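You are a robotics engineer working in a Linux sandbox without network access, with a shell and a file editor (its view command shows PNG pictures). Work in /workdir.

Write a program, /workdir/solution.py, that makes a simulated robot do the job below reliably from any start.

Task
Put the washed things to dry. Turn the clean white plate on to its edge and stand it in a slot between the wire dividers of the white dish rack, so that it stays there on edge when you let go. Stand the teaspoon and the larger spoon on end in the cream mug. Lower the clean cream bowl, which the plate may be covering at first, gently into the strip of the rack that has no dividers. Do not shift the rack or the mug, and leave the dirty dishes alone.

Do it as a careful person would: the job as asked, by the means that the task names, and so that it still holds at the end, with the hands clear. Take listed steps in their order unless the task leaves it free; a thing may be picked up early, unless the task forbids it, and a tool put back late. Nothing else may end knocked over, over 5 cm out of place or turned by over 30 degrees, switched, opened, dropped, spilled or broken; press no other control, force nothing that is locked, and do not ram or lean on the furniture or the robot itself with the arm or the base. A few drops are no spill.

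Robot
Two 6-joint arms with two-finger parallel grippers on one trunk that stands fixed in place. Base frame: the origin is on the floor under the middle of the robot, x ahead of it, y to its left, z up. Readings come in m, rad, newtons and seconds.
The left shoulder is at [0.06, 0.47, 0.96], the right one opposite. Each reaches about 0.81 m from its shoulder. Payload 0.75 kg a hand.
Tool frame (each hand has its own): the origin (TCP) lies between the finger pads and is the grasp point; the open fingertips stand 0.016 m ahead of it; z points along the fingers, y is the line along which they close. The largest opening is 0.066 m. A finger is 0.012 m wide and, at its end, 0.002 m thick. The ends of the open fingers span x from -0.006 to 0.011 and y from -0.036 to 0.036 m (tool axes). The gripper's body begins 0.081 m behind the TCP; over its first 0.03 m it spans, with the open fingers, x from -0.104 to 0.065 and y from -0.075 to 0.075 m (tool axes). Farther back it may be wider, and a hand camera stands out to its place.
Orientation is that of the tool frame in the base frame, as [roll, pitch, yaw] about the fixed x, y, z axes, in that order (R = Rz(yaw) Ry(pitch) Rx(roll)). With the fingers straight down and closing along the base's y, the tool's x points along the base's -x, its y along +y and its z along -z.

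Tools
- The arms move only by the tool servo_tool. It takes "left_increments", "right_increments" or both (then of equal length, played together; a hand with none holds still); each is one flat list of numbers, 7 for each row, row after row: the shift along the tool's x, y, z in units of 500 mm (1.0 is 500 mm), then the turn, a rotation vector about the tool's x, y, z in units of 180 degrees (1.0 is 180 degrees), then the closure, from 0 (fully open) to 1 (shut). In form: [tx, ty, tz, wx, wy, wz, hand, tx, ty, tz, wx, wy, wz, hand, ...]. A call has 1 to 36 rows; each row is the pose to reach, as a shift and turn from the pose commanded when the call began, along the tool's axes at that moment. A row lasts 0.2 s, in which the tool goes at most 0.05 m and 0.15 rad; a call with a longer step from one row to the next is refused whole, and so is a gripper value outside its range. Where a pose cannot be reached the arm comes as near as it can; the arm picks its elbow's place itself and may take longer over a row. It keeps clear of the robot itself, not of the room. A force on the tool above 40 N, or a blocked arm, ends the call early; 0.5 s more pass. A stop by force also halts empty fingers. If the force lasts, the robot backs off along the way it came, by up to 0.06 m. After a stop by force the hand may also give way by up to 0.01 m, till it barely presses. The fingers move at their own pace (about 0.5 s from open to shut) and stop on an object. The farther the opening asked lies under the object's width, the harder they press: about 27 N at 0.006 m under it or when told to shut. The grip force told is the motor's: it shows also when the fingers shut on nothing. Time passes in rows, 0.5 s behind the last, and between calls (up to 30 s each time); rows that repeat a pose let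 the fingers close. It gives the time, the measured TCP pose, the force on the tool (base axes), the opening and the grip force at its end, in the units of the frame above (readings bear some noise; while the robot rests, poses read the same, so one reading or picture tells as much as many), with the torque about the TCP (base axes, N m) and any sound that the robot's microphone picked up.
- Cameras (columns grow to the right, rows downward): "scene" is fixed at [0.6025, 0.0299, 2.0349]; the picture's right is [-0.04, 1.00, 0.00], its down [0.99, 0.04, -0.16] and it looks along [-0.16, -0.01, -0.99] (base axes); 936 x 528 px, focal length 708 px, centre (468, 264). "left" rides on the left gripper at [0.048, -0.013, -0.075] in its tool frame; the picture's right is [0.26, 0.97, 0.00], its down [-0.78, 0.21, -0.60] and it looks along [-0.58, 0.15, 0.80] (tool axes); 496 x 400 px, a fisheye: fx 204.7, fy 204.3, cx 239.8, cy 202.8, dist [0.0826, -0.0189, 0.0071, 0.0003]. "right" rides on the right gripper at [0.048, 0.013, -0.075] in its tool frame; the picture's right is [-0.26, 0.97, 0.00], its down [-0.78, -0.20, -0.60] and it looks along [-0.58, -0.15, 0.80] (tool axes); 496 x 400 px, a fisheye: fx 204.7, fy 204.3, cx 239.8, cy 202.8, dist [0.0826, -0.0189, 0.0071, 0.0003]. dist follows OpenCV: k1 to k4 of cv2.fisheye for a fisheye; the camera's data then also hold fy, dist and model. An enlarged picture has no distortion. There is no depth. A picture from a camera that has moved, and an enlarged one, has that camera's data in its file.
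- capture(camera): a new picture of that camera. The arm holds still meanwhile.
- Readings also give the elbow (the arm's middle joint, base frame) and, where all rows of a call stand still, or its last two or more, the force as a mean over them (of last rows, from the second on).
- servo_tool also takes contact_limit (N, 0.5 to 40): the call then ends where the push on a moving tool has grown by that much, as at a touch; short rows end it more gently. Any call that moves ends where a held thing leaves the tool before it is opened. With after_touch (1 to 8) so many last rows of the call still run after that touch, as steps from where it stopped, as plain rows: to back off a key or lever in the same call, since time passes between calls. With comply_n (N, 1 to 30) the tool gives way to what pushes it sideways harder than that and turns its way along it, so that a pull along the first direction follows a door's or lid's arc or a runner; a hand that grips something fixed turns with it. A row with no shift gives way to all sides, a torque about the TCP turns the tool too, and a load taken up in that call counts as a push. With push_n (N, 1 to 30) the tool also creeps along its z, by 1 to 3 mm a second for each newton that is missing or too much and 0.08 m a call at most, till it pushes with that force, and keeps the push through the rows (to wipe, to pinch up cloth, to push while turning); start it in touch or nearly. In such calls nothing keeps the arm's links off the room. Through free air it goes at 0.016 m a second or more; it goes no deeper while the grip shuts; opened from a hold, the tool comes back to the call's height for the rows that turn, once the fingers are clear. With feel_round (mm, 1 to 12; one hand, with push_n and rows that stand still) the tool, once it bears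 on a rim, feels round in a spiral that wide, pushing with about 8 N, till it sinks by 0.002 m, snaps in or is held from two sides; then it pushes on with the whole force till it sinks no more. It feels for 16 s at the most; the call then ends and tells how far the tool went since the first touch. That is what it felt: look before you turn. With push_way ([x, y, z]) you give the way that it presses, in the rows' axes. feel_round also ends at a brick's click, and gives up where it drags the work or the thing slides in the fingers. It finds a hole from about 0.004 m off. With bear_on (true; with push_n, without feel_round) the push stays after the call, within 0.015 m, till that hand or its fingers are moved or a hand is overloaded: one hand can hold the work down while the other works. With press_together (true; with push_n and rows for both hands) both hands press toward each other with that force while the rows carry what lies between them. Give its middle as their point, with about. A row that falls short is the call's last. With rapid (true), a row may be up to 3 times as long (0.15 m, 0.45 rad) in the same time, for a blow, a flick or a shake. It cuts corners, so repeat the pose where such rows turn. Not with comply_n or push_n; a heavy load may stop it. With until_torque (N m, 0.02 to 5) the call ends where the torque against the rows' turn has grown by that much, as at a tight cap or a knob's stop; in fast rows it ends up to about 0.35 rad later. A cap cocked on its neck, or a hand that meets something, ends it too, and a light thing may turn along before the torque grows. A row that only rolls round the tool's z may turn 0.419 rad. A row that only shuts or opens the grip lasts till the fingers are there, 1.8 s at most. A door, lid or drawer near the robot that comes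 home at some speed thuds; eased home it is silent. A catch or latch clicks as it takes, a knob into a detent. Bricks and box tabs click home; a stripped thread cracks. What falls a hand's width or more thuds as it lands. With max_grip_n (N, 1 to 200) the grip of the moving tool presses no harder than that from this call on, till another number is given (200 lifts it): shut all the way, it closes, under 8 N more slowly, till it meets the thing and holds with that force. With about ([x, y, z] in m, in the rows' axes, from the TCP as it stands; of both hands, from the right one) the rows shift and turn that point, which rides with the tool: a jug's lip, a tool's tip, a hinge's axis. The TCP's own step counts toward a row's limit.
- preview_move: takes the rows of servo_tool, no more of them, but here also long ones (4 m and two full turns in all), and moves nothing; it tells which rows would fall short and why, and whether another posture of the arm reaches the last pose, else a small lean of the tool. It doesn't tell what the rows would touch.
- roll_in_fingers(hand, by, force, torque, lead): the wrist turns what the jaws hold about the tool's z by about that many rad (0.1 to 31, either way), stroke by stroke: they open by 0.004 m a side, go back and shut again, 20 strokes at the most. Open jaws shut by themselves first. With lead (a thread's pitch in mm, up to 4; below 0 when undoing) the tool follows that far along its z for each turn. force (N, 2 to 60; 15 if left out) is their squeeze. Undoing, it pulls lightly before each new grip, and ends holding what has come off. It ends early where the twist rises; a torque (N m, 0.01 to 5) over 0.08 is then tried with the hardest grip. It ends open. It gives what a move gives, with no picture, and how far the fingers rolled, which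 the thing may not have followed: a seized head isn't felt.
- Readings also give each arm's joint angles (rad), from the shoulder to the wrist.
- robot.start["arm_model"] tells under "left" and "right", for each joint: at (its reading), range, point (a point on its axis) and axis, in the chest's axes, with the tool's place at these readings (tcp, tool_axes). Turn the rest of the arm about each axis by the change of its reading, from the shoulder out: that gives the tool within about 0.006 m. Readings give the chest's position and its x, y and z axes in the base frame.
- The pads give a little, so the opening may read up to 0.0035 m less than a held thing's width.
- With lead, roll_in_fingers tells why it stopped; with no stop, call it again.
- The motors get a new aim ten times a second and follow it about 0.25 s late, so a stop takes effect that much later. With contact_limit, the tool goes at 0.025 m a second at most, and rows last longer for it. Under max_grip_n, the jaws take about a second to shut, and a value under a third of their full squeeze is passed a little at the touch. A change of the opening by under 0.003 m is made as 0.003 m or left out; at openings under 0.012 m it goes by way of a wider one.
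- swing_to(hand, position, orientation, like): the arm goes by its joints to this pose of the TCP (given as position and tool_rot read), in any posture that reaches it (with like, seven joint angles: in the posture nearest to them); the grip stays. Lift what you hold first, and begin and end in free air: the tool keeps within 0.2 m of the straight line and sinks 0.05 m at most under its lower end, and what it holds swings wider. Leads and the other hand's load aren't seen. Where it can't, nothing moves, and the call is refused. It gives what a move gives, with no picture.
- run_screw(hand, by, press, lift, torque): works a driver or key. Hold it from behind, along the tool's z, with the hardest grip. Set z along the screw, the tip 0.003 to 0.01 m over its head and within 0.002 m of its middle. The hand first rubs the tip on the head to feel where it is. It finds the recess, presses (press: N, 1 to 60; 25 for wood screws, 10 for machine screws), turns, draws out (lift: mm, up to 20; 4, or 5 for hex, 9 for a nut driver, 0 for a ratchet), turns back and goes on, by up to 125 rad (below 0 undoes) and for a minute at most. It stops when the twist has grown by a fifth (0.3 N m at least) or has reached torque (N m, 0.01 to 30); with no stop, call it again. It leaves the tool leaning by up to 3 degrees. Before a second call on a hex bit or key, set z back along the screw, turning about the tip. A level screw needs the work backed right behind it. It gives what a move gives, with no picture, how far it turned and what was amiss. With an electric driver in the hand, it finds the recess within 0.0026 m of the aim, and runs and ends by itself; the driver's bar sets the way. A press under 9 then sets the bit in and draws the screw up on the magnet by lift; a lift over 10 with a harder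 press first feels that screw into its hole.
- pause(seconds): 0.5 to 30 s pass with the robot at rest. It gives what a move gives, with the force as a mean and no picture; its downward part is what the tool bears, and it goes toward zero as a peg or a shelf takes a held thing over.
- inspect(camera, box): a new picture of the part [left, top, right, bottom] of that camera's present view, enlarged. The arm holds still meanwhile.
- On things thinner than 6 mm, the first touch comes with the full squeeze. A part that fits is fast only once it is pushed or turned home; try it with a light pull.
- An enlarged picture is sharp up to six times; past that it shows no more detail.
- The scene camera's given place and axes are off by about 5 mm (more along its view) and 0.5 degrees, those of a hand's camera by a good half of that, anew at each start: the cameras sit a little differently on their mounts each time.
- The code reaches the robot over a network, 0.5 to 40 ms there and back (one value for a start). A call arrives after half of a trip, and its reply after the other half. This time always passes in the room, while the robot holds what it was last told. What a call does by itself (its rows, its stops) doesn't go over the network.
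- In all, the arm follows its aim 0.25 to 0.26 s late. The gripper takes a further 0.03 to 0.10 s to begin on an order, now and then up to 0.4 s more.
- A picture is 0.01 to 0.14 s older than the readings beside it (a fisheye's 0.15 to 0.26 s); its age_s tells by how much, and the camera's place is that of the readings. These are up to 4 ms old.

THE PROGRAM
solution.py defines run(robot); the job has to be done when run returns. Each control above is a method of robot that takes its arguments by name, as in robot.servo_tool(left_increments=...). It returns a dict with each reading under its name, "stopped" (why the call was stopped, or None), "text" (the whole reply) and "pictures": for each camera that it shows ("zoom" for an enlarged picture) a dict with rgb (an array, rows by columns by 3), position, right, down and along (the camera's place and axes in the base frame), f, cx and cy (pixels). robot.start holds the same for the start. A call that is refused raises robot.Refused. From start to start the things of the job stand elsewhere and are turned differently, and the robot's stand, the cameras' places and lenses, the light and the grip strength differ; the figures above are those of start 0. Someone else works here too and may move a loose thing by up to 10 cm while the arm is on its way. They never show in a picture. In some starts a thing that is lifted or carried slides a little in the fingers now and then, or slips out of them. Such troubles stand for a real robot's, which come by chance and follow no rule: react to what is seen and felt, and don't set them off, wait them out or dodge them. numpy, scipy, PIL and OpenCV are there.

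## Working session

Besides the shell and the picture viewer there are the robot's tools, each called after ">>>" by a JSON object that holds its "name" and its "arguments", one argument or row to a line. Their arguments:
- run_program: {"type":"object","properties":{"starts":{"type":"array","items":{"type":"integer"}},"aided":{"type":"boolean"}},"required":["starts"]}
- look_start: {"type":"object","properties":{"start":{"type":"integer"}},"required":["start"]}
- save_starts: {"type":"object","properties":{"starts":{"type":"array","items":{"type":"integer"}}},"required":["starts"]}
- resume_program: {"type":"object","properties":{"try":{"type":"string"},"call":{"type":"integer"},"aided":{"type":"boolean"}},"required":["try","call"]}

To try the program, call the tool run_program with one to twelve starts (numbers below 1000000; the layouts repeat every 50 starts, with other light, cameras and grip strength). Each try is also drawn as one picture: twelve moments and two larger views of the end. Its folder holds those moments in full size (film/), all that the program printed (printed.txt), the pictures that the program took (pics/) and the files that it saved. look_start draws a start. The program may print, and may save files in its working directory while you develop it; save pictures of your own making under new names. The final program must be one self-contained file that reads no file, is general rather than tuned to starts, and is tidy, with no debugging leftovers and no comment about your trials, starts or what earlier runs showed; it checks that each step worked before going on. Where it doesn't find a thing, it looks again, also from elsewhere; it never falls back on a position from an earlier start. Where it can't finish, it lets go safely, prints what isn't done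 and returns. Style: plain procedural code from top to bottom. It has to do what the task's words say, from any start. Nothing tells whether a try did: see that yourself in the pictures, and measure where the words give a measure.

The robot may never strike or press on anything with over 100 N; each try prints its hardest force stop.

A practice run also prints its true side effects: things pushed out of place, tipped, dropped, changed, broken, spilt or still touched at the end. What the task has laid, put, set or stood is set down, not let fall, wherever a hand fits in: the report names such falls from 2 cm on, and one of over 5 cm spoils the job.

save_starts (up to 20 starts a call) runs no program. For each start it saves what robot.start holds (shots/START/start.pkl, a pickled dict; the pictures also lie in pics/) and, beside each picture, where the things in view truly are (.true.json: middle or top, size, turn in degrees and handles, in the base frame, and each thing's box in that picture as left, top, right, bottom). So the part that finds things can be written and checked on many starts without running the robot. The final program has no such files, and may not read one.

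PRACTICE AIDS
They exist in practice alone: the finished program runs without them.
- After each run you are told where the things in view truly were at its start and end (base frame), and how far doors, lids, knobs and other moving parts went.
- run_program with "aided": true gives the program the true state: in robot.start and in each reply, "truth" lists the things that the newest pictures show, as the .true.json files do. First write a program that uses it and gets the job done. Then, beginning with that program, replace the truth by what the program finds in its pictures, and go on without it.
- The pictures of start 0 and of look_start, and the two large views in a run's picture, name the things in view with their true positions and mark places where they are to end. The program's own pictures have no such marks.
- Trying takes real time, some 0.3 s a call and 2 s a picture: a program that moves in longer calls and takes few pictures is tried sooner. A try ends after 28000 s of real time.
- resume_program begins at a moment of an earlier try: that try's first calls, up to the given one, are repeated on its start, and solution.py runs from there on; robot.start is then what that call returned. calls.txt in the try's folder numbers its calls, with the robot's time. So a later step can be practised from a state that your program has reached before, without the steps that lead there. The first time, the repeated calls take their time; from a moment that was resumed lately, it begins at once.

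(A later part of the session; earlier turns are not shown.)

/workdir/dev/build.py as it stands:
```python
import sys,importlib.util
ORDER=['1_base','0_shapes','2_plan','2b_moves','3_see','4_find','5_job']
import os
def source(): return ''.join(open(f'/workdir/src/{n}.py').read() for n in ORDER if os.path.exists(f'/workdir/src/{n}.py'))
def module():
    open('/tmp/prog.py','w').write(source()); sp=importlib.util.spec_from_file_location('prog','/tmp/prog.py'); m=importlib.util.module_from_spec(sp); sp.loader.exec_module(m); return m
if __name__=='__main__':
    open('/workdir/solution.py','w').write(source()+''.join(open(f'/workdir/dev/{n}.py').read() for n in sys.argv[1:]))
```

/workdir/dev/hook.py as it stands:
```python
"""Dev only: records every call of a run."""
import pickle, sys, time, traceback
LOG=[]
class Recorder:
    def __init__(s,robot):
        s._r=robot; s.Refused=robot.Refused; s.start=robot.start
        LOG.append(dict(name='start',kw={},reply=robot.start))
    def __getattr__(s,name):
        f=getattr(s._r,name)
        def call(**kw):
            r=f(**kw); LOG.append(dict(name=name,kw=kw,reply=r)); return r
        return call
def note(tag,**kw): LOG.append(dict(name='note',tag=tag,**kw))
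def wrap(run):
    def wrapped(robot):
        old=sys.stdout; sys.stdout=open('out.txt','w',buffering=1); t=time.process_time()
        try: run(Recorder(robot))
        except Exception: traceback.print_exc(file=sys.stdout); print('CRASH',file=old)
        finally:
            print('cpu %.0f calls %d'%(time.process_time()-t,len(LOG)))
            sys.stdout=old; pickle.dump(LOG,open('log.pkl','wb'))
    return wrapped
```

```bash
cd /workdir && echo "teaspoon@0.49,-0.367,0.95 spoon" > dev/resume.txt && python3 dev/build.py diag x_resume
```

```text
(no output)
```

>>> {"name": "resume_program", "arguments": {
  "try": "050_start172",
  "call": 314,
  "aided": true
}}

```text
start 172: the program ran to its end; ended at 955 s after 387 calls; force stops 1, the hardest at 45 N; side effects: none; picture: runs/051_start172/film.png
truly, at the start (base frame, m): side plate middle [0.46, 0.43, 0.972], turned -90.0 degrees; dish rack top [0.448, 0.09, 0.924], turned -90.0 degrees; teaspoon middle [0.344, -0.192, 0.907], turned 178.0 degrees; drying mug top [0.5, -0.372, 0.907], turned 114.0 degrees; spoon middle [0.309, -0.295, 0.909], turned -180.0 degrees; dish rack top [0.317, 0.05, 0.924], turned -90.0 degrees; mug middle [0.493, -0.356, 0.947], turned 114.0 degrees; dish cloth middle [0.39, -0.697, 0.904], its own corners [[0.253, -0.58, 0.903], [0.267, -0.831, 0.904], [0.526, -0.817, 0.905], [0.509, -0.561, 0.903]], 100% lying open; dish rack middle [0.4, 0.05, 0.963], turned -90.0 degrees; front ring knob middle [0.613, -0.309, 0.913], turned to 0.0 degrees (shut 0.0, open 270.0); spray bottle trigger middle [0.364, 0.711, 1.125], turned to -0.0 degrees (shut 0.0, open 20.0)
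truly, at the end (base frame, m): side plate middle [0.44, 0.107, 1.02], turned -8.0 degrees; dish rack top [0.448, 0.089, 0.924], turned -90.0 degrees; teaspoon middle [0.499, -0.349, 0.972], turned -106.0 degrees; drying mug top [0.5, -0.373, 0.907], turned 114.0 degrees; spoon middle [0.481, -0.354, 0.983], turned -45.0 degrees; cereal bowl middle [0.462, 0.431, 0.934], turned -90.0 degrees; dish rack top [0.317, 0.049, 0.924], turned -90.0 degrees; mug middle [0.493, -0.356, 0.947], turned 114.0 degrees; spray bottle middle [0.4, 0.705, 1.035], turned -10.0 degrees; front ring knob middle [0.613, -0.309, 0.913], turned to 0.0 degrees (shut 0.0, open 270.0); cooker hood low fan button middle [0.604, -0.379, 1.562], slid to -0.0 (shut 0.0, open 0.002); cooker hood high fan button middle [0.604, -0.414, 1.562], slid to -0.0 (shut 0.0, open 0.002); cooker hood light button middle [0.604, -0.329, 1.562], slid to -0.0 (shut 0.0, open 0.002)
truly, parts that move: front ring knob turns from 0 (shut) to 270 (open) degrees: 0 at the start, 0 to 0 on the way, 0 at the end; spray bottle trigger turns from 0 (shut) to 20 (open) degrees: -0 at the start, -0 to -0 on the way, -0 at the end; back ring knob turns from 0 (shut) to 270 (open) degrees: 0 at the start, 0 to 0 on the way, 0 at the end; cooker hood light button slides from 0 (shut) to 2 (open) mm: -0 at the start, -0 to -0 on the way, -0 at the end; cooker hood low fan button slides from 0 (shut) to 2 (open) mm: -0 at the start, -0 to -0 on the way, -0 at the end; cooker hood high fan button slides from 0 (shut) to 2 (open) mm: -0 at the start, -0 to -0 on the way, -0 at the end; kitchen scale tare button slides from 0 (shut) to 2 (open) mm: -0 at the start, -0 to -0 on the way, -0 at the end; top drawer slides from 0 (shut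) to 475 (open) mm: 0 at the start, 0 to 0 on the way, 0 at the end
```

```bash
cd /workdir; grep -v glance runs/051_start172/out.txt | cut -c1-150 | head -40
```

```text
7 rack 0.78 [0.412 0.054 0.9  ] [0. 0.]
36  recognise mug 3 best 0.71 other 0.37 [ 0.509 -0.368  0.9  ] tilt 0 err [0 1 1]
36  recognise spoon 3 best 0.50 other 0.36 [ 0.325 -0.292  0.9  ] tilt 0 err [ 7 -3  0]
36  recognise teaspoon 3 best 0.38 other 0.45 [ 0.588 -0.255  0.9  ] tilt 0 err [ 7  2 -2]
36 choose 0.015 [-0.02 -0.11  0.06 -0.04 -0.9   0.22  0.77  0.14  0.01  0.  ]
36 choose 0.006 [ 0.01 -0.03  0.27 -0.   -0.81 -0.2  -0.14 -0.69]
39  sight teaspoon 0.46 True [-6.  0. -0.] 3deg err [ 1  3 -2]
43  sight teaspoon 0.48 True [-1.  3.  0.] 1deg err [ 0  5 -2]
64  short pick [-0.  0. -5.] w 0.0225
112 choose 0.001 [-0.03 -0.    0.11 -0.   -0.01  0.2   0.99  0.07  0.    0.  ]
115  sight teaspoon 0.56 True [-3. -1. -0.] 1deg err [-1 -2  1]
119  sight teaspoon 0.50 True [-2.  2. -0.] 1deg err [-3  0  1]
142  short pick [ 0.  1. -0.] w 0.0225
154  sight mug 0.69 True [-0. -1. -0.] 0deg err [-1  0  0]
154 choose 0.001 [0.19 1.4  0.16 0.   0.  ]
173  grip teaspoon 0.48 [ 1. 12. 14.] [82.  8. -4.] hand [ 0.  3. -1.] err [ 3  1 -2]
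173 choose 0.002 [ 0.17  1.39 -1.26  0.    0.  ]
212  short put [ 0. -2. -0.] w 0.0015
233  aslarge 0.19
233 IN PLACE teaspoon 0.48 err [ 1  2 -1] true [0.49, -0.351, 0.972] 70
235 choose 0.002 [-0.04  0.06 -0.03  0.    0.02  0.25  1.18 -0.56  0.    0.  ]
239  sight spoon 0.49 True [-4.  5. -0.] 2deg err [3 2 0]
243  sight spoon 0.46 True [-1.  1.  0.] 0deg err [2 3 0]
266  short pick [0. 1. 3.] w 0.0267
Trouble: the right arm stopped in row 7 (right hand): the held thing left the tool; the commanded pose is now the measured one
296  recognise mug 3 best 0.68 other 0.36 [ 0.51  -0.367  0.9  ] tilt 0 err [0 2 0]
296  recognise spoon 3 best 0.00 other 0.30 NONE
307  recognise mug 5 best 0.68 other 0.44 [ 0.51  -0.367  0.9  ] tilt 0 err [0 2 1]
307  recognise spoon 5 best 0.00 other 0.30 NONE
318  recognise mug 7 best 0.74 other 0.44 [ 0.506 -0.369  0.9  ] tilt 0 err [-3  0  1]
318  recognise spoon 7 best 0.45 other 0.30 [ 0.515 -0.288  0.9  ] tilt 0 err [ 0  1 -2]
318 choose 0.023 [-0.03  0.21 -0.05 -0.11 -0.88  0.23  1.58 -0.31  0.    0.  ]
318 choose 0.029 [-0.03  0.21 -0.04 -0.11 -0.78 -0.18  0.02 -2.  ]
322  sight spoon 0.39 True [ 5.  6. -0.] 0deg err [ 5  7 -2]
326  sight spoon 0.43 True [-3. -3.  0.] 3deg err [ 2  3 -2]
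343  short pick [ 0. -1. -9.] w 0.027
358  sight mug 0.54 True [5. 2. 0.] 0deg err [2 2 1]
358 choose 0.001 [ 0.35 -4.    0.69  0.    0.  ]
377  grip spoon 0.55 [-3. -3.  7.] [-8. 13. -0.] hand [-2.  5. -1.] err [2 2 1]
377 choose 0.001 [0.25 2.47 0.97 0.   0.  ]
```

```bash
cd /workdir && python3 dev/build.py && cp solution.py dev/solution_clean13.py && wc -l solution.py && awk 'length>120' solution.py | wc -l && grep -nE "open\(|pickle|import |truth|print\(|sys\.|start ?[0-9]|run [0-9]|TODO|debug" solution.py; python3 - <<'E'
import ast,collections
src=open('/workdir/solution.py').read(); t=ast.parse(src)
used=collections.Counter(n.id for n in ast.walk(t) if isinstance(n,ast.Name) and isinstance(n.ctx,ast.Load))
defs=[n.name for n in t.body if isinstance(n,(ast.FunctionDef,ast.ClassDef))]+[m.id for n in t.body if isinstance(n,ast.Assign) for x in n.targets for m in ast.walk(x) if isinstance(m,ast.Name)]
print('unused top-level:',[d for d in defs if not used[d]])
for f in t.body:
    if isinstance(f,ast.FunctionDef):
        L={n.id for n in ast.walk(f) if isinstance(n,ast.Name) and isinstance(n.ctx,ast.Load)}
        S={n.id for n in ast.walk(f) if isinstance(n,ast.Name) and isinstance(n.ctx,ast.Store)}|{a.arg for a in f.args.args}
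        if S-L-{'_'}: print(f.name,'unused:',S-L-{'_'})
E
grep -n "#" solution.py | grep -v -- "-----" | cut -c1-135 | sed 's/^\([0-9]*\):.*# /\1 /' | head -70
```

```text
1389 solution.py
0
7:from functools import cache, partial
8:from types import SimpleNamespace
10:import cv2
11:import numpy as np
12:from scipy.spatial.transform import Rotation
1320:        print("Trouble:", trouble)
1389:    print("Not put to dry: " + ", ".join(undone) if undone else "All four things are put to dry.")
unused top-level: []
91 An arm's error is an offset for each joint and a shift of the shoulder.
95 Balls (x, y, z, radius) that fill a finger, from its inner face, and the rest of the hand.
212 Frames: the rack's and the mug's lie on the counter under their middles, x toward the dividers or
213 the handle. The plate's and the bowl's lie in the middle of the rim, z out of the hollow. A
214 spoon's lies on the counter under its middle, x toward its bowl.
270 Place along the large spoon, height over the counter and half width.
361 With the wrist over the shoulder, the arm can turn inside out.
370 A straight elbow turns friction into false force.
454 The ranges from which a grip (place, tilt, lean, give, side) and a resting place (place, spin, roll,
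455 drop, side) are chosen. The sign of side chooses between two ways round. The plate is always taken
456 so that the hand's camera sees its face.
466 Along the strip, the bowl has most room before the first divider, and else midway between two.
470 Let go, the plate leans over in its slot.
480 The upper finger must touch first; the lower one would flip the spoon.
505 The rim enters in the middle of the slot, then makes room for the foot.
511 Tipped a little, its rim is under the rack's top wire before it fills the strip.
529 Tilted fingertips hold only the spoon's high, narrow neck.
546 The bowl will need a spot within reach, well away from the plate.
552 The strip's left foot may be over the counter's edge.
553 A plate near it would rock the rack and roll away.
556 With its back to the mug's wall, a spoon stays as it is put.
558 It goes down best beside the other, not across it.
710 A spoon may fall on it.
718 Outside the picture it shows no spoon.
806 The heights at which a thing's frame is looked for, and the score from which it counts as seen.
810 How far a held thing may slide along and twist about the tool's axes, and then its own x.
814 Where a hand's camera looks at its side of the counter: ahead, outward and its two slants.
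916 A load hides much of it.
945 Seen on edge, a rim fits any straight line.
965 The views do not quite agree, so each has some play.
970 Lines in the background fit some parts in some views, so the worse half counts.
996 A thing may reach under the rack's edge or lean on it.
1013 It may have fallen and lie askew.
1029 If it must lie here, the best match has to do at last.
1054 From so near, a part may be out of view.
1056 It is seen at a flat angle, where a slight error in the camera's tilt tells.
1060 A wider search finds better chance matches.
1072 The handle has rolled: it lies flat between the pads, and askew by its bend.
1084 A camera whose view is blocked has no say.
1092 A wider swing between the pads is rare, and has to explain the views clearly better.
1165 That is what it has been lying on.
1186 If a camera's view stays blocked, a weaker match has to do.
1234 It may have rocked under the load.
1332 It seems to sit askew there, but it may as well have fallen out.
```

```bash
cd /workdir; ls runs | grep -E "start6[0-9][0-9]$" | wc -l; ls shots | grep -E "^6[0-9][0-9]$" | wc -l
```

```text
0
0
```

>>> {"name": "run_program", "arguments": {
  "starts": [628,629,630,631,632,633,634,635,636,637,638,639]
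}}

```text
start 628: the program ran to its end; ended at 619 s after 483 calls; force stops 0; side effects: none; picture: runs/052_start628/film.png
truly, at the start (base frame, m): side plate middle [0.51, 0.38, 0.972], turned -90.0 degrees; dish rack top [0.498, 0.04, 0.924], turned -90.0 degrees; teaspoon middle [0.355, -0.403, 0.907], turned 176.0 degrees; spoon middle [0.359, -0.345, 0.909], turned -180.0 degrees; dish rack top [0.367, 0.0, 0.924], turned -90.0 degrees; spray bottle trigger middle [0.414, 0.661, 1.125], turned to -0.0 degrees (shut 0.0, open 20.0); spray bottle middle [0.45, 0.655, 1.035], turned -10.0 degrees; mug middle [0.53, -0.318, 0.947], turned -90.0 degrees; dishwasher program dial middle [0.313, -0.413, 0.782], turned to 0.0 degrees (shut 0.0, open 240.0); kitchen scale tare button middle [0.349, 0.765, 0.919], slid to -0.0 (shut 0.0, open 0.002); dish cloth middle [0.44, -0.747, 0.904], its own corners [[0.303, -0.63, 0.903], [0.317, -0.881, 0.904], [0.576, -0.867, 0.905], [0.559, -0.611, 0.903]], 100% lying open; kitchen scale middle [0.435, 0.82, 0.909], turned -90.0 degrees
truly, at the end (base frame, m): side plate middle [0.502, 0.116, 1.02], turned -8.0 degrees; dish rack top [0.498, 0.039, 0.924], turned -90.0 degrees; teaspoon middle [0.532, -0.277, 0.972], turned -93.0 degrees; drying mug top [0.53, -0.3, 0.907], turned -90.0 degrees; spoon middle [0.51, -0.28, 0.984], turned -59.0 degrees; cereal bowl middle [0.374, -0.055, 0.958], turned -179.0 degrees; dish rack top [0.367, -0.001, 0.924], turned -90.0 degrees; spray bottle middle [0.45, 0.655, 1.035], turned -10.0 degrees; mug middle [0.53, -0.318, 0.947], turned -90.0 degrees; front ring knob middle [0.663, -0.359, 0.913], turned to 0.0 degrees (shut 0.0, open 270.0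)
truly, parts that move: spray bottle trigger turns from 0 (shut) to 20 (open) degrees: -0 at the start, -0 to -0 on the way, -0 at the end; dishwasher program dial turns from 0 (shut) to 240 (open) degrees: 0 at the start, 0 to 0 on the way, 0 at the end; kitchen scale tare button slides from 0 (shut) to 2 (open) mm: -0 at the start, -0 to -0 on the way, -0 at the end; dishwasher power button slides from 0 (shut) to 2 (open) mm: -0 at the start, -0 to -0 on the way, -0 at the end; back ring knob turns from 0 (shut) to 270 (open) degrees: 0 at the start, 0 to 0 on the way, 0 at the end; front ring knob turns from 0 (shut) to 270 (open) degrees: 0 at the start, 0 to 0 on the way, 0 at the end; top drawer slides from 0 (shut) to 475 (open) mm: 0 at the start, 0 to 0 on the way, 0 at the end; second drawer slides from 0 (shut) to 475 (open) mm: 0 at the start, 0 to 0 on the way, 0 at the end
All four things are put to dry.

start 629: the program ran to its end; ended at 622 s after 486 calls; force stops 0; side effects: none; picture: runs/052_start629/film.png
truly, at the start (base frame, m): side plate middle [0.56, 0.38, 0.972], turned -90.0 degrees; dish rack top [0.548, 0.04, 0.924], turned -90.0 degrees; teaspoon middle [0.47, -0.32, 0.907], turned -180.0 degrees; spoon middle [0.409, -0.345, 0.909], turned -180.0 degrees; cereal bowl middle [0.56, 0.38, 0.934], turned -90.0 degrees; dish rack top [0.417, 0.0, 0.924], turned -90.0 degrees; spray bottle trigger middle [0.464, 0.661, 1.125], turned to -0.0 degrees (shut 0.0, open 20.0); spray bottle middle [0.5, 0.655, 1.035], turned -10.0 degrees; mug middle [0.592, -0.424, 0.947], turned -161.0 degrees; dishwasher program dial middle [0.363, -0.413, 0.782], turned to 0.0 degrees (shut 0.0, open 240.0); kitchen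 scale tare button middle [0.399, 0.765, 0.919], slid to -0.0 (shut 0.0, open 0.002); dish cloth middle [0.49, -0.747, 0.904], its own corners [[0.353, -0.63, 0.903], [0.367, -0.881, 0.904], [0.626, -0.867, 0.905], [0.609, -0.611, 0.903]], 100% lying open
truly, at the end (base frame, m): side plate middle [0.545, 0.147, 1.021], turned -11.0 degrees; dish rack top [0.548, 0.04, 0.924], turned -90.0 degrees; teaspoon middle [0.621, -0.397, 0.972], turned -105.0 degrees; drying mug top [0.609, -0.418, 0.907], turned -161.0 degrees; spoon middle [0.636, -0.42, 0.983], turned -178.0 degrees; cereal bowl middle [0.423, -0.032, 0.958], turned -174.0 degrees; dish rack top [0.417, 0.0, 0.924], turned -90.0 degrees; spray bottle trigger middle [0.464, 0.661, 1.125], turned to -0.0 degrees (shut 0.0, open 20.0); spray bottle middle [0.5, 0.655, 1.035], turned -10.0 degrees; mug middle [0.592, -0.424, 0.947], turned -161.0 degrees; cooker hood low fan button middle [0.704, -0.428, 1.562], slid to -0.0 (shut 0.0, open 0.002); front ring knob middle [0.713, -0.359, 0.913], turned to 0.0 degrees (shut 0.0, open 270.0); cooker hood high fan button middle [0.704, -0.463, 1.562], slid to -0.0 (shut 0.0, open 0.002); cooker hood light button middle [0.704, -0.378, 1.562], slid to -0.0 (shut 0.0, open 0.002)
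truly, parts that move: spray bottle trigger turns from 0 (shut) to 20 (open) degrees: -0 at the start, -0 to -0 on the way, -0 at the end; dishwasher program dial turns from 0 (shut) to 240 (open) degrees: 0 at the start, 0 to 0 on the way, 0 at the end; kitchen scale tare button slides from 0 (shut) to 2 (open) mm: -0 at the start, -0 to -0 on the way, -0 at the end; dishwasher power button slides from 0 (shut) to 2 (open) mm: -0 at the start, -0 to -0 on the way, -0 at the end; front ring knob turns from 0 (shut) to 270 (open) degrees: 0 at the start, 0 to 0 on the way, 0 at the end; cooker hood low fan button slides from 0 (shut) to 2 (open) mm: -0 at the start, -0 to -0 on the way, -0 at the end; cooker hood light button slides from 0 (shut) to 2 (open) mm: -0 at the start, -0 to -0 on the way, -0 at the end; cooker hood high fan button slides from 0 (shut) to 2 (open) mm: -0 at the start, -0 to -0 on the way, -0 at the end
All four things are put to dry.

start 630: the program ran to its end; ended at 694 s after 567 calls; force stops 0; side effects: none; picture: runs/052_start630/film.png
truly, at the start (base frame, m): side plate middle [0.51, 0.33, 0.972], turned -90.0 degrees; dish rack top [0.498, -0.01, 0.924], turned -90.0 degrees; teaspoon middle [0.463, -0.325, 0.907], turned -162.0 degrees; drying mug top [0.533, -0.448, 0.907], turned -74.0 degrees; spoon middle [0.359, -0.395, 0.909], turned -180.0 degrees; dish rack top [0.367, -0.05, 0.924], turned -90.0 degrees; spray bottle middle [0.45, 0.605, 1.035], turned -10.0 degrees; mug middle [0.538, -0.465, 0.947], turned -74.0 degrees; kitchen scale tare button middle [0.349, 0.715, 0.919], slid to -0.0 (shut 0.0, open 0.002); dishwasher program dial middle [0.313, -0.463, 0.782], turned to 0.0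 degrees (shut 0.0, open 240.0); kitchen scale middle [0.435, 0.77, 0.909], turned -90.0 degrees; dish cloth middle [0.44, -0.797, 0.904], its own corners [[0.303, -0.68, 0.903], [0.317, -0.931, 0.904], [0.576, -0.917, 0.905], [0.559, -0.661, 0.903]], 100% lying open; front ring knob middle [0.663, -0.409, 0.913], turned to 0.0 degrees (shut 0.0, open 270.0)
truly, at the end (base frame, m): side plate middle [0.502, 0.094, 1.02], turned -8.0 degrees; dish rack top [0.498, -0.013, 0.924], turned -90.0 degrees; teaspoon middle [0.535, -0.424, 0.972], turned -117.0 degrees; drying mug top [0.533, -0.448, 0.907], turned -74.0 degrees; spoon middle [0.551, -0.429, 0.983], turned -133.0 degrees; cereal bowl middle [0.372, -0.052, 0.958], turned -168.0 degrees; dish rack top [0.367, -0.053, 0.924], turned -90.0 degrees; mug middle [0.538, -0.465, 0.947], turned -74.0 degrees; spray bottle middle [0.45, 0.605, 1.035], turned -10.0 degrees; front ring knob middle [0.663, -0.409, 0.913], turned to 0.0 degrees (shut 0.0, open 270.0)
truly, parts that move: kitchen scale tare button slides from 0 (shut) to 2 (open) mm: -0 at the start, -0 to -0 on the way, -0 at the end; dishwasher program dial turns from 0 (shut) to 240 (open) degrees: 0 at the start, 0 to 0 on the way, 0 at the end; front ring knob turns from 0 (shut) to 270 (open) degrees: 0 at the start, 0 to 0 on the way, 0 at the end; spray bottle trigger turns from 0 (shut) to 20 (open) degrees: -0 at the start, -0 to -0 on the way, -0 at the end; back ring knob turns from 0 (shut) to 270 (open) degrees: 0 at the start, 0 to 0 on the way, 0 at the end; top drawer slides from 0 (shut) to 475 (open) mm: 0 at the start, 0 to 0 on the way, 0 at the end; second drawer slides from 0 (shut) to 475 (open) mm: 0 at the start, 0 to 0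 on the way, 0 at the end; kettle switch turns from 0 (shut) to 14 (open) degrees: 0 at the start, 0 to 0 on the way, 0 at the end
All four things are put to dry.

start 631: the program ran to its end; ended at 658 s after 487 calls; force stops 0; side effects: none; picture: runs/052_start631/film.png
truly, at the start (base frame, m): side plate middle [0.46, 0.43, 0.972], turned -90.0 degrees; dish rack top [0.448, 0.09, 0.924], turned -90.0 degrees; teaspoon middle [0.37, -0.27, 0.907], turned -180.0 degrees; drying mug top [0.513, -0.288, 0.907], turned -108.0 degrees; spoon middle [0.309, -0.295, 0.909], turned -180.0 degrees; dish rack top [0.317, 0.05, 0.924], turned -90.0 degrees; mug middle [0.507, -0.305, 0.947], turned -108.0 degrees; dish cloth middle [0.39, -0.697, 0.904], its own corners [[0.253, -0.58, 0.903], [0.267, -0.831, 0.904], [0.526, -0.817, 0.905], [0.509, -0.561, 0.903]], 100% lying open; dish rack middle [0.4, 0.05, 0.963], turned -90.0 degrees; dishwasher program dial middle [0.263, -0.363, 0.782], turned to 0.0 degrees (shut 0.0, open 240.0); front ring knob middle [0.613, -0.309, 0.913], turned to 0.0 degrees (shut 0.0, open 270.0)
truly, at the end (base frame, m): side plate middle [0.456, 0.099, 1.02], turned -9.0 degrees; dish rack top [0.448, 0.082, 0.924], turned -91.0 degrees; teaspoon middle [0.532, -0.293, 0.97], turned 165.0 degrees; drying mug top [0.513, -0.288, 0.907], turned -108.0 degrees; spoon middle [0.518, -0.315, 0.984], turned 117.0 degrees; cereal bowl middle [0.322, -0.077, 0.958], turned 178.0 degrees; dish rack top [0.317, 0.044, 0.924], turned -91.0 degrees; spray bottle trigger middle [0.364, 0.711, 1.125], turned to -0.0 degrees (shut 0.0, open 20.0); spray bottle middle [0.4, 0.705, 1.035], turned -10.0 degrees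; mug middle [0.507, -0.305, 0.947], turned -108.0 degrees; front ring knob middle [0.613, -0.309, 0.913], turned to 0.0 degrees (shut 0.0, open 270.0)
truly, parts that move: dishwasher program dial turns from 0 (shut) to 240 (open) degrees: 0 at the start, 0 to 0 on the way, 0 at the end; front ring knob turns from 0 (shut) to 270 (open) degrees: 0 at the start, 0 to 0 on the way, 0 at the end; spray bottle trigger turns from 0 (shut) to 20 (open) degrees: -0 at the start, -0 to -0 on the way, -0 at the end; back ring knob turns from 0 (shut) to 270 (open) degrees: 0 at the start, 0 to 0 on the way, 0 at the end; kitchen scale tare button slides from 0 (shut) to 2 (open) mm: -0 at the start, -0 to -0 on the way, -0 at the end; top drawer slides from 0 (shut) to 475 (open) mm: 0 at the start, 0 to 0 on the way, 0 at the end; second drawer slides from 0 (shut) to 475 (open) mm: 0 at the start, 0 to 0 on the way, 0 at the end; kettle switch turns from 0 (shut) to 14 (open) degrees: 0 at the start, 0 to 0 on the way, 0 at the end
All four things are put to dry.

start 632: the program ran to its end; ended at 614 s after 485 calls; force stops 0; side effects: none; picture: runs/052_start632/film.png
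truly, at the start (base frame, m): side plate middle [0.46, 0.33, 0.972], turned -90.0 degrees; dish rack top [0.448, -0.01, 0.924], turned -90.0 degrees; teaspoon middle [0.345, -0.452, 0.907], turned 2.0 degrees; spoon middle [0.309, -0.395, 0.909], turned -180.0 degrees; dish rack top [0.317, -0.05, 0.924], turned -90.0 degrees; spray bottle middle [0.4, 0.605, 1.035], turned -10.0 degrees; mug middle [0.509, -0.347, 0.947], turned -102.0 degrees; kitchen scale tare button middle [0.299, 0.715, 0.919], slid to -0.0 (shut 0.0, open 0.002); dishwasher program dial middle [0.263, -0.463, 0.782], turned to 0.0 degrees (shut 0.0, open 240.0); kitchen scale middle [0.385, 0.77, 0.909], turned -90.0 degrees; front ring knob middle [0.613, -0.409, 0.913], turned to 0.0 degrees (shut 0.0, open 270.0); kettle switch middle [0.596, 0.668, 0.938], turned to 0.0 degrees (shut 0.0, open 14.0); dish cloth middle [0.39, -0.797, 0.904], its own corners [[0.253, -0.68, 0.903], [0.267, -0.931, 0.904], [0.526, -0.917, 0.905], [0.509, -0.661, 0.903]], 100% lying open; back ring knob middle [0.613, -0.289, 0.913], turned to 0.0 degrees (shut 0.0, open 270.0)
truly, at the end (base frame, m): side plate middle [0.448, 0.096, 1.02], turned -8.0 degrees; dish rack top [0.448, -0.012, 0.924], turned -90.0 degrees; teaspoon middle [0.52, -0.304, 0.973], turned -102.0 degrees; spoon middle [0.538, -0.318, 0.983], turned -159.0 degrees; cereal bowl middle [0.323, -0.081, 0.958], turned -179.0 degrees; dish rack top [0.317, -0.051, 0.924], turned -90.0 degrees; spray bottle trigger middle [0.364, 0.611, 1.125], turned to -0.0 degrees (shut 0.0, open 20.0); spray bottle middle [0.4, 0.605, 1.035], turned -10.0 degrees; mug middle [0.509, -0.346, 0.947], turned -102.0 degrees; front ring knob middle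 [0.613, -0.409, 0.913], turned to 0.0 degrees (shut 0.0, open 270.0); dishwasher program dial middle [0.263, -0.463, 0.782], turned to 0.0 degrees (shut 0.0, open 240.0)
truly, parts that move: kitchen scale tare button slides from 0 (shut) to 2 (open) mm: -0 at the start, -0 to -0 on the way, -0 at the end; dishwasher program dial turns from 0 (shut) to 240 (open) degrees: 0 at the start, 0 to 0 on the way, 0 at the end; front ring knob turns from 0 (shut) to 270 (open) degrees: 0 at the start, 0 to 0 on the way, 0 at the end; kettle switch turns from 0 (shut) to 14 (open) degrees: 0 at the start, 0 to 0 on the way, 0 at the end; back ring knob turns from 0 (shut) to 270 (open) degrees: 0 at the start, 0 to 0 on the way, 0 at the end; spray bottle trigger turns from 0 (shut) to 20 (open) degrees: -0 at the start, -0 to -0 on the way, -0 at the end; top drawer slides from 0 (shut) to 475 (open) mm: 0 at the start, 0 to 0 on the way, 0 at the end; second drawer slides from 0 (shut) to 475 (open) mm: 0 at the start, 0 to 0 on the way, 0 at the end
All four things are put to dry.

start 633: the program ran to its end; ended at 741 s after 580 calls; force stops 0; side effects: none; picture: runs/052_start633/film.png
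truly, at the start (base frame, m): side plate middle [0.46, 0.33, 0.972], turned -90.0 degrees; dish rack top [0.448, -0.01, 0.924], turned -90.0 degrees; teaspoon middle [0.352, -0.321, 0.907], turned 175.0 degrees; spoon middle [0.309, -0.395, 0.909], turned -180.0 degrees; cereal bowl middle [0.46, 0.33, 0.934], turned -90.0 degrees; dish rack top [0.317, -0.05, 0.924], turned -90.0 degrees; spray bottle trigger middle [0.364, 0.611, 1.125], turned to -0.0 degrees (shut 0.0, open 20.0); spray bottle middle [0.4, 0.605, 1.035], turned -10.0 degrees; mug middle [0.493, -0.345, 0.947], turned -112.0 degrees; kitchen scale tare button middle [0.299, 0.715, 0.919], slid to -0.0 (shut 0.0, open 0.002); dishwasher program dial middle [0.263, -0.463, 0.782], turned to 0.0 degrees (shut 0.0, open 240.0); dishwasher power button middle [0.272, -0.405, 0.776], slid to -0.0 (shut 0.0, open 0.002); kitchen scale middle [0.385, 0.77, 0.909], turned -90.0 degrees; front ring knob middle [0.613, -0.409, 0.913], turned to 0.0 degrees (shut 0.0, open 270.0); kettle switch middle [0.596, 0.668, 0.938], turned to 0.0 degrees (shut 0.0, open 14.0); dish cloth middle [0.39, -0.797, 0.904], its own corners [[0.253, -0.68, 0.903], [0.267, -0.931, 0.904], [0.526, -0.917, 0.905], [0.509, -0.661, 0.903]], 100% lying open
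truly, at the end (base frame, m): side plate middle [0.446, 0.097, 1.02], turned -8.0 degrees; dish rack top [0.448, -0.01, 0.924], turned -90.0 degrees; teaspoon middle [0.498, -0.307, 0.971], turned -80.0 degrees; spoon middle [0.474, -0.313, 0.985], turned -49.0 degrees; cereal bowl middle [0.323, -0.08, 0.958], turned 177.0 degrees; dish rack top [0.317, -0.05, 0.924], turned -90.0 degrees; spray bottle trigger middle [0.364, 0.611, 1.125], turned to -0.0 degrees (shut 0.0, open 20.0); spray bottle middle [0.4, 0.605, 1.035], turned -10.0 degrees; mug middle [0.493, -0.345, 0.947], turned -112.0 degrees; front ring knob middle [0.613, -0.409, 0.913], turned to 0.0 degrees (shut 0.0, open 270.0); dishwasher program dial middle [0.263, -0.463, 0.782], turned to 0.0 degrees (shut 0.0, open 240.0)
truly, parts that move: spray bottle trigger turns from 0 (shut) to 20 (open) degrees: -0 at the start, -0 to -0 on the way, -0 at the end; kitchen scale tare button slides from 0 (shut) to 2 (open) mm: -0 at the start, -0 to -0 on the way, -0 at the end; dishwasher program dial turns from 0 (shut) to 240 (open) degrees: 0 at the start, 0 to 0 on the way, 0 at the end; dishwasher power button slides from 0 (shut) to 2 (open) mm: -0 at the start, -0 to -0 on the way, -0 at the end; front ring knob turns from 0 (shut) to 270 (open) degrees: 0 at the start, 0 to 0 on the way, 0 at the end; kettle switch turns from 0 (shut) to 14 (open) degrees: 0 at the start, 0 to 0 on the way, 0 at the end; back ring knob turns from 0 (shut) to 270 (open) degrees: 0 at the start, 0 to 0 on the way, 0 at the end; top drawer slides from 0 (shut) to 475 (open) mm: 0 at the start, 0 to 0 on the way, 0 at the end
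All four things are put to dry.

start 634: the program ran to its end; ended at 652 s after 492 calls; force stops 0; side effects: none; picture: runs/052_start634/film.png
truly, at the start (base frame, m): side plate middle [0.46, 0.38, 0.972], turned -90.0 degrees; dish rack top [0.448, 0.04, 0.924], turned -90.0 degrees; teaspoon middle [0.319, -0.427, 0.907], turned -152.0 degrees; spoon middle [0.309, -0.345, 0.909], turned -180.0 degrees; dish rack top [0.317, 0.0, 0.924], turned -90.0 degrees; spray bottle trigger middle [0.364, 0.661, 1.125], turned to -0.0 degrees (shut 0.0, open 20.0); spray bottle middle [0.4, 0.655, 1.035], turned -10.0 degrees; mug middle [0.477, -0.355, 0.947], turned 115.0 degrees; kitchen scale tare button middle [0.299, 0.765, 0.919], slid to -0.0 (shut 0.0, open 0.002); dishwasher program dial middle [0.263, -0.413, 0.782], turned to 0.0 degrees (shut 0.0, open 240.0); dish cloth middle [0.39, -0.747, 0.904], its own corners [[0.253, -0.63, 0.903], [0.267, -0.881, 0.904], [0.526, -0.867, 0.905], [0.509, -0.611, 0.903]], 100% lying open; front ring knob middle [0.613, -0.359, 0.913], turned to 0.0 degrees (shut 0.0, open 270.0); kitchen scale middle [0.385, 0.82, 0.909], turned -90.0 degrees; kettle switch middle [0.596, 0.718, 0.938], turned to 0.0 degrees (shut 0.0, open 14.0)
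truly, at the end (base frame, m): side plate middle [0.455, 0.112, 1.02], turned -8.0 degrees; dish rack top [0.448, 0.035, 0.924], turned -90.0 degrees; teaspoon middle [0.497, -0.351, 0.972], turned -115.0 degrees; drying mug top [0.485, -0.371, 0.907], turned 115.0 degrees; spoon middle [0.465, -0.351, 0.984], turned -61.0 degrees; cereal bowl middle [0.322, -0.065, 0.958], turned 175.0 degrees; dish rack top [0.316, -0.005, 0.924], turned -90.0 degrees; mug middle [0.477, -0.355, 0.947], turned 115.0 degrees; spray bottle middle [0.4, 0.655, 1.035], turned -10.0 degrees; front ring knob middle [0.613, -0.359, 0.913], turned to 0.0 degrees (shut 0.0, open 270.0); dishwasher program dial middle [0.263, -0.413, 0.782], turned to 0.0 degrees (shut 0.0, open 240.0)
truly, parts that move: spray bottle trigger turns from 0 (shut) to 20 (open) degrees: -0 at the start, -0 to -0 on the way, -0 at the end; kitchen scale tare button slides from 0 (shut) to 2 (open) mm: -0 at the start, -0 to -0 on the way, -0 at the end; dishwasher program dial turns from 0 (shut) to 240 (open) degrees: 0 at the start, 0 to 0 on the way, 0 at the end; front ring knob turns from 0 (shut) to 270 (open) degrees: 0 at the start, 0 to 0 on the way, 0 at the end; kettle switch turns from 0 (shut) to 14 (open) degrees: 0 at the start, 0 to 0 on the way, 0 at the end; back ring knob turns from 0 (shut) to 270 (open) degrees: 0 at the start, 0 to 0 on the way, 0 at the end; top drawer slides from 0 (shut) to 475 (open) mm: 0 at the start, 0 to 0 on the way, 0 at the end; second drawer slides from 0 (shut) to 475 (open) mm: 0 at the start, 0 to 0 on the way, 0 at the end
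All four things are put to dry.

start 635: the program ran to its end; ended at 650 s after 489 calls; force stops 0; side effects: none; picture: runs/052_start635/film.png
truly, at the start (base frame, m): side plate middle [0.46, 0.33, 0.972], turned -90.0 degrees; dish rack top [0.356, -0.053, 0.924], turned 94.0 degrees; teaspoon middle [0.343, -0.482, 0.907], turned -40.0 degrees; spoon middle [0.309, -0.395, 0.909], turned -180.0 degrees; dish rack top [0.484, -0.004, 0.924], turned 94.0 degrees; spray bottle trigger middle [0.364, 0.611, 1.125], turned to -0.0 degrees (shut 0.0, open 20.0); spray bottle middle [0.4, 0.605, 1.035], turned -10.0 degrees; mug middle [0.48, -0.368, 0.947], turned -90.0 degrees; kitchen scale tare button middle [0.299, 0.715, 0.919], slid to -0.0 (shut 0.0, open 0.002); dishwasher program dial middle [0.263, -0.463, 0.782], turned to 0.0 degrees (shut 0.0, open 240.0); kitchen scale middle [0.385, 0.77, 0.909], turned -90.0 degrees; front ring knob middle [0.613, -0.409, 0.913], turned to 0.0 degrees (shut 0.0, open 270.0); kettle switch middle [0.596, 0.668, 0.938], turned to 0.0 degrees (shut 0.0, open 14.0); dish cloth middle [0.39, -0.797, 0.904], its own corners [[0.253, -0.68, 0.903], [0.267, -0.931, 0.904], [0.526, -0.917, 0.905], [0.509, -0.661, 0.903]], 100% lying open; back ring knob middle [0.613, -0.289, 0.913], turned to 0.0 degrees (shut 0.0, open 270.0)
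truly, at the end (base frame, m): side plate middle [0.349, -0.05, 1.023], turned 6.0 degrees; dish rack top [0.356, -0.053, 0.924], turned 94.0 degrees; teaspoon middle [0.485, -0.327, 0.972], turned -104.0 degrees; drying mug top [0.48, -0.35, 0.907], turned -90.0 degrees; spoon middle [0.468, -0.326, 0.983], turned -72.0 degrees; cereal bowl middle [0.47, 0.116, 0.958], turned -97.0 degrees; dish rack top [0.484, -0.004, 0.924], turned 94.0 degrees; spray bottle middle [0.4, 0.605, 1.035], turned -10.0 degrees; mug middle [0.48, -0.368, 0.947], turned -90.0 degrees; front ring knob middle [0.613, -0.409, 0.913], turned to 0.0 degrees (shut 0.0, open 270.0); back ring knob middle [0.613, -0.289, 0.913], turned to 0.0 degrees (shut 0.0, open 270.0); dishwasher program dial middle [0.263, -0.463, 0.782], turned to 0.0 degrees (shut 0.0, open 240.0)
truly, parts that move: spray bottle trigger turns from 0 (shut) to 20 (open) degrees: -0 at the start, -0 to -0 on the way, -0 at the end; kitchen scale tare button slides from 0 (shut) to 2 (open) mm: -0 at the start, -0 to -0 on the way, -0 at the end; dishwasher program dial turns from 0 (shut) to 240 (open) degrees: 0 at the start, 0 to 0 on the way, 0 at the end; front ring knob turns from 0 (shut) to 270 (open) degrees: 0 at the start, 0 to 0 on the way, 0 at the end; kettle switch turns from 0 (shut) to 14 (open) degrees: 0 at the start, 0 to 0 on the way, 0 at the end; back ring knob turns from 0 (shut) to 270 (open) degrees: 0 at the start, 0 to 0 on the way, 0 at the end; top drawer slides from 0 (shut) to 475 (open) mm: 0 at the start, 0 to 0 on the way, 0 at the end; second drawer slides from 0 (shut) to 475 (open) mm: 0 at the start, 0 to 0 on the way, 0 at the end
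All four things are put to dry.

start 636: the program ran to its end; ended at 715 s after 566 calls; force stops 0; side effects: none; picture: runs/052_start636/film.png
truly, at the start (base frame, m): side plate middle [0.46, 0.33, 0.972], turned -90.0 degrees; dish rack top [0.448, -0.01, 0.924], turned -90.0 degrees; teaspoon middle [0.356, -0.329, 0.907], turned -15.0 degrees; drying mug top [0.48, -0.35, 0.907], turned -90.0 degrees; spoon middle [0.309, -0.395, 0.909], turned -180.0 degrees; dish rack top [0.317, -0.05, 0.924], turned -90.0 degrees; spray bottle trigger middle [0.364, 0.611, 1.125], turned to -0.0 degrees (shut 0.0, open 20.0); spray bottle middle [0.4, 0.605, 1.035], turned -10.0 degrees; mug middle [0.48, -0.368, 0.947], turned -90.0 degrees; kitchen scale tare button middle [0.299, 0.715, 0.919], slid to -0.0 (shut 0.0, open 0.002); kitchen scale middle [0.385, 0.77, 0.909], turned -90.0 degrees; front ring knob middle [0.613, -0.409, 0.913], turned to 0.0 degrees (shut 0.0, open 270.0); kettle switch middle [0.596, 0.668, 0.938], turned to 0.0 degrees (shut 0.0, open 14.0); dish cloth middle [0.39, -0.797, 0.904], its own corners [[0.253, -0.68, 0.903], [0.267, -0.931, 0.904], [0.526, -0.917, 0.905], [0.509, -0.661, 0.903]], 100% lying open; back ring knob middle [0.613, -0.289, 0.913], turned to 0.0 degrees (shut 0.0, open 270.0)
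truly, at the end (base frame, m): side plate middle [0.447, 0.097, 1.02], turned -8.0 degrees; dish rack top [0.448, -0.011, 0.924], turned -90.0 degrees; teaspoon middle [0.479, -0.33, 0.97], turned -83.0 degrees; drying mug top [0.48, -0.35, 0.907], turned -90.0 degrees; spoon middle [0.469, -0.326, 0.983], turned -74.0 degrees; cereal bowl middle [0.323, -0.082, 0.958], turned 178.0 degrees; dish rack top [0.317, -0.051, 0.924], turned -90.0 degrees; spray bottle middle [0.4, 0.605, 1.035], turned -10.0 degrees; mug middle [0.48, -0.368, 0.947], turned -90.0 degrees; front ring knob middle [0.613, -0.409, 0.913], turned to 0.0 degrees (shut 0.0, open 270.0)
truly, parts that move: spray bottle trigger turns from 0 (shut) to 20 (open) degrees: -0 at the start, -0 to -0 on the way, -0 at the end; kitchen scale tare button slides from 0 (shut) to 2 (open) mm: -0 at the start, -0 to -0 on the way, -0 at the end; front ring knob turns from 0 (shut) to 270 (open) degrees: 0 at the start, 0 to 0 on the way, 0 at the end; kettle switch turns from 0 (shut) to 14 (open) degrees: 0 at the start, 0 to 0 on the way, 0 at the end; back ring knob turns from 0 (shut) to 270 (open) degrees: 0 at the start, 0 to 0 on the way, 0 at the end; dishwasher program dial turns from 0 (shut) to 240 (open) degrees: 0 at the start, 0 to 0 on the way, 0 at the end; top drawer slides from 0 (shut) to 475 (open) mm: 0 at the start, 0 to 0 on the way, 0 at the end; second drawer slides from 0 (shut) to 475 (open) mm: 0 at the start, 0 to 0 on the way, 0 at the end
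All four things are put to dry.

start 637: the program ran to its end; ended at 652 s after 493 calls; force stops 0; side effects: none; picture: runs/052_start637/film.png
truly, at the start (base frame, m): side plate middle [0.46, 0.38, 0.972], turned -90.0 degrees; dish rack top [0.433, 0.077, 0.924], turned -90.0 degrees; teaspoon middle [0.334, -0.276, 0.907], turned -10.0 degrees; drying mug top [0.503, -0.365, 0.907], turned -126.0 degrees; spoon middle [0.309, -0.345, 0.909], turned -180.0 degrees; dish rack top [0.302, 0.036, 0.924], turned -90.0 degrees; spray bottle middle [0.4, 0.655, 1.035], turned -10.0 degrees; mug middle [0.493, -0.38, 0.947], turned -126.0 degrees; kitchen scale tare button middle [0.299, 0.765, 0.919], slid to -0.0 (shut 0.0, open 0.002); dish cloth middle [0.39, -0.747, 0.904], its own corners [[0.253, -0.63, 0.903], [0.267, -0.881, 0.904], [0.526, -0.867, 0.905], [0.509, -0.611, 0.903]], 100% lying open; front ring knob middle [0.613, -0.359, 0.913], turned to 0.0 degrees (shut 0.0, open 270.0); kitchen scale middle [0.385, 0.82, 0.909], turned -90.0 degrees; kettle switch middle [0.596, 0.718, 0.938], turned to 0.0 degrees (shut 0.0, open 14.0)
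truly, at the end (base frame, m): side plate middle [0.436, 0.094, 1.02], turned -3.0 degrees; dish rack top [0.433, 0.077, 0.924], turned -90.0 degrees; teaspoon middle [0.517, -0.346, 0.972], turned -113.0 degrees; drying mug top [0.503, -0.365, 0.907], turned -126.0 degrees; spoon middle [0.487, -0.343, 0.983], turned -60.0 degrees; cereal bowl middle [0.309, -0.089, 0.958], turned -157.0 degrees; dish rack top [0.302, 0.036, 0.924], turned -90.0 degrees; spray bottle middle [0.4, 0.655, 1.035], turned -10.0 degrees; mug middle [0.493, -0.379, 0.947], turned -126.0 degrees; kitchen scale tare button middle [0.299, 0.765, 0.919], slid to -0.0 (shut 0.0, open 0.002); front ring knob middle [0.613, -0.359, 0.913], turned to 0.0 degrees (shut 0.0, open 270.0)
truly, parts that move: kitchen scale tare button slides from 0 (shut) to 2 (open) mm: -0 at the start, -0 to -0 on the way, -0 at the end; front ring knob turns from 0 (shut) to 270 (open) degrees: 0 at the start, 0 to 0 on the way, 0 at the end; kettle switch turns from 0 (shut) to 14 (open) degrees: 0 at the start, 0 to 0 on the way, 0 at the end; dishwasher program dial turns from 0 (shut) to 240 (open) degrees: 0 at the start, 0 to 0 on the way, 0 at the end; spray bottle trigger turns from 0 (shut) to 20 (open) degrees: -0 at the start, -0 to -0 on the way, -0 at the end; back ring knob turns from 0 (shut) to 270 (open) degrees: 0 at the start, 0 to 0 on the way, 0 at the end; top drawer slides from 0 (shut) to 475 (open) mm: 0 at the start, 0 to 0 on the way, 0 at the end; second drawer slides from 0 (shut) to 475 (open) mm: 0 at the start, 0 to 0 on the way, 0 at the end
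All four things are put to dry.

start 638: the program ran to its end; ended at 636 s after 481 calls; force stops 0; side effects: none; picture: runs/052_start638/film.png
truly, at the start (base frame, m): side plate middle [0.46, 0.43, 0.972], turned -90.0 degrees; dish rack top [0.448, 0.09, 0.924], turned -90.0 degrees; teaspoon middle [0.337, -0.395, 0.907], turned 25.0 degrees; drying mug top [0.504, -0.238, 0.907], turned -73.0 degrees; spoon middle [0.309, -0.295, 0.909], turned -180.0 degrees; cereal bowl middle [0.46, 0.43, 0.934], turned -90.0 degrees; dish rack top [0.317, 0.05, 0.924], turned -90.0 degrees; dish rack middle [0.4, 0.05, 0.963], turned -90.0 degrees; dish cloth middle [0.39, -0.697, 0.904], its own corners [[0.253, -0.58, 0.903], [0.267, -0.831, 0.904], [0.526, -0.817, 0.905], [0.509, -0.561, 0.903]], 100% lying open; mug middle [0.509, -0.255, 0.947], turned -73.0 degrees; dishwasher program dial middle [0.263, -0.363, 0.782], turned to 0.0 degrees (shut 0.0, open 240.0); dishwasher power button middle [0.272, -0.305, 0.776], slid to -0.0 (shut 0.0, open 0.002); dishwasher start button middle [0.272, -0.641, 0.776], slid to -0.0 (shut 0.0, open 0.002); front ring knob middle [0.613, -0.309, 0.913], turned to 0.0 degrees (shut 0.0, open 270.0)
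truly, at the end (base frame, m): side plate middle [0.442, 0.103, 1.02], turned -7.0 degrees; dish rack top [0.449, 0.086, 0.924], turned -90.0 degrees; teaspoon middle [0.505, -0.214, 0.972], turned -96.0 degrees; drying mug top [0.504, -0.238, 0.907], turned -73.0 degrees; spoon middle [0.483, -0.22, 0.983], turned -49.0 degrees; cereal bowl middle [0.325, -0.08, 0.958], turned -177.0 degrees; dish rack top [0.317, 0.047, 0.924], turned -90.0 degrees; spray bottle middle [0.4, 0.705, 1.035], turned -10.0 degrees; mug middle [0.509, -0.255, 0.947], turned -73.0 degrees; front ring knob middle [0.613, -0.309, 0.913], turned to 0.0 degrees (shut 0.0, open 270.0); dishwasher program dial middle [0.263, -0.363, 0.782], turned to 0.0 degrees (shut 0.0, open 240.0)
truly, parts that move: dishwasher program dial turns from 0 (shut) to 240 (open) degrees: 0 at the start, 0 to 0 on the way, 0 at the end; dishwasher power button slides from 0 (shut) to 2 (open) mm: -0 at the start, -0 to -0 on the way, -0 at the end; dishwasher start button slides from 0 (shut) to 2 (open) mm: -0 at the start, -0 to -0 on the way, -0 at the end; front ring knob turns from 0 (shut) to 270 (open) degrees: 0 at the start, 0 to 0 on the way, 0 at the end; spray bottle trigger turns from 0 (shut) to 20 (open) degrees: -0 at the start, -0 to -0 on the way, -0 at the end; back ring knob turns from 0 (shut) to 270 (open) degrees: 0 at the start, 0 to 0 on the way, 0 at the end; kitchen scale tare button slides from 0 (shut) to 2 (open) mm: -0 at the start, -0 to -0 on the way, -0 at the end; top drawer slides from 0 (shut) to 475 (open) mm: 0 at the start, 0 to 0 on the way, 0 at the end
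All four things are put to dry.

start 639: the program ran to its end; ended at 787 s after 624 calls; force stops 0; side effects: none; picture: runs/052_start639/film.png
truly, at the start (base frame, m): side plate middle [0.51, 0.38, 0.972], turned -90.0 degrees; dish rack top [0.498, 0.04, 0.924], turned -90.0 degrees; teaspoon middle [0.473, -0.283, 0.907], turned -176.0 degrees; drying mug top [0.549, -0.401, 0.907], turned 170.0 degrees; spoon middle [0.359, -0.345, 0.909], turned -180.0 degrees; dish rack top [0.367, 0.0, 0.924], turned -90.0 degrees; spray bottle trigger middle [0.414, 0.661, 1.125], turned to -0.0 degrees (shut 0.0, open 20.0); spray bottle middle [0.45, 0.655, 1.035], turned -10.0 degrees; mug middle [0.531, -0.398, 0.947], turned 170.0 degrees; dishwasher program dial middle [0.313, -0.413, 0.782], turned to 0.0 degrees (shut 0.0, open 240.0); kitchen scale tare button middle [0.349, 0.765, 0.919], slid to -0.0 (shut 0.0, open 0.002); dish cloth middle [0.44, -0.747, 0.904], its own corners [[0.303, -0.63, 0.903], [0.317, -0.881, 0.904], [0.576, -0.867, 0.905], [0.559, -0.611, 0.903]], 100% lying open; kitchen scale middle [0.435, 0.82, 0.909], turned -90.0 degrees
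truly, at the end (base frame, m): side plate middle [0.496, 0.116, 1.02], turned -8.0 degrees; dish rack top [0.498, 0.039, 0.924], turned -90.0 degrees; teaspoon middle [0.575, -0.392, 0.974], turned -149.0 degrees; drying mug top [0.549, -0.401, 0.907], turned 170.0 degrees; spoon middle [0.572, -0.414, 0.983], turned 156.0 degrees; cereal bowl middle [0.374, -0.059, 0.958], turned -178.0 degrees; dish rack top [0.367, -0.001, 0.924], turned -90.0 degrees; mug middle [0.531, -0.398, 0.947], turned 170.0 degrees; spray bottle middle [0.45, 0.655, 1.035], turned -10.0 degrees; front ring knob middle [0.663, -0.359, 0.913], turned to 0.0 degrees (shut 0.0, open 270.0); dishwasher program dial middle [0.313, -0.413, 0.782], turned to 0.0 degrees (shut 0.0, open 240.0)
truly, parts that move: spray bottle trigger turns from 0 (shut) to 20 (open) degrees: -0 at the start, -0 to -0 on the way, -0 at the end; dishwasher program dial turns from 0 (shut) to 240 (open) degrees: 0 at the start, 0 to 0 on the way, 0 at the end; kitchen scale tare button slides from 0 (shut) to 2 (open) mm: -0 at the start, -0 to -0 on the way, -0 at the end; back ring knob turns from 0 (shut) to 270 (open) degrees: 0 at the start, 0 to 0 on the way, 0 at the end; front ring knob turns from 0 (shut) to 270 (open) degrees: 0 at the start, 0 to 0 on the way, 0 at the end; top drawer slides from 0 (shut) to 475 (open) mm: 0 at the start, 0 to 0 on the way, 0 at the end; kettle switch turns from 0 (shut) to 14 (open) degrees: 0 at the start, 0 to 0 on the way, 0 at the end; second drawer slides from 0 (shut) to 475 (open) mm: 0 at the start, 0 to 0 on the way, 0 at the end
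Trouble: the right arm stopped in row 3 (right hand): the held thing left the tool; the commanded pose is now the measured one
All four things are put to dry.
```

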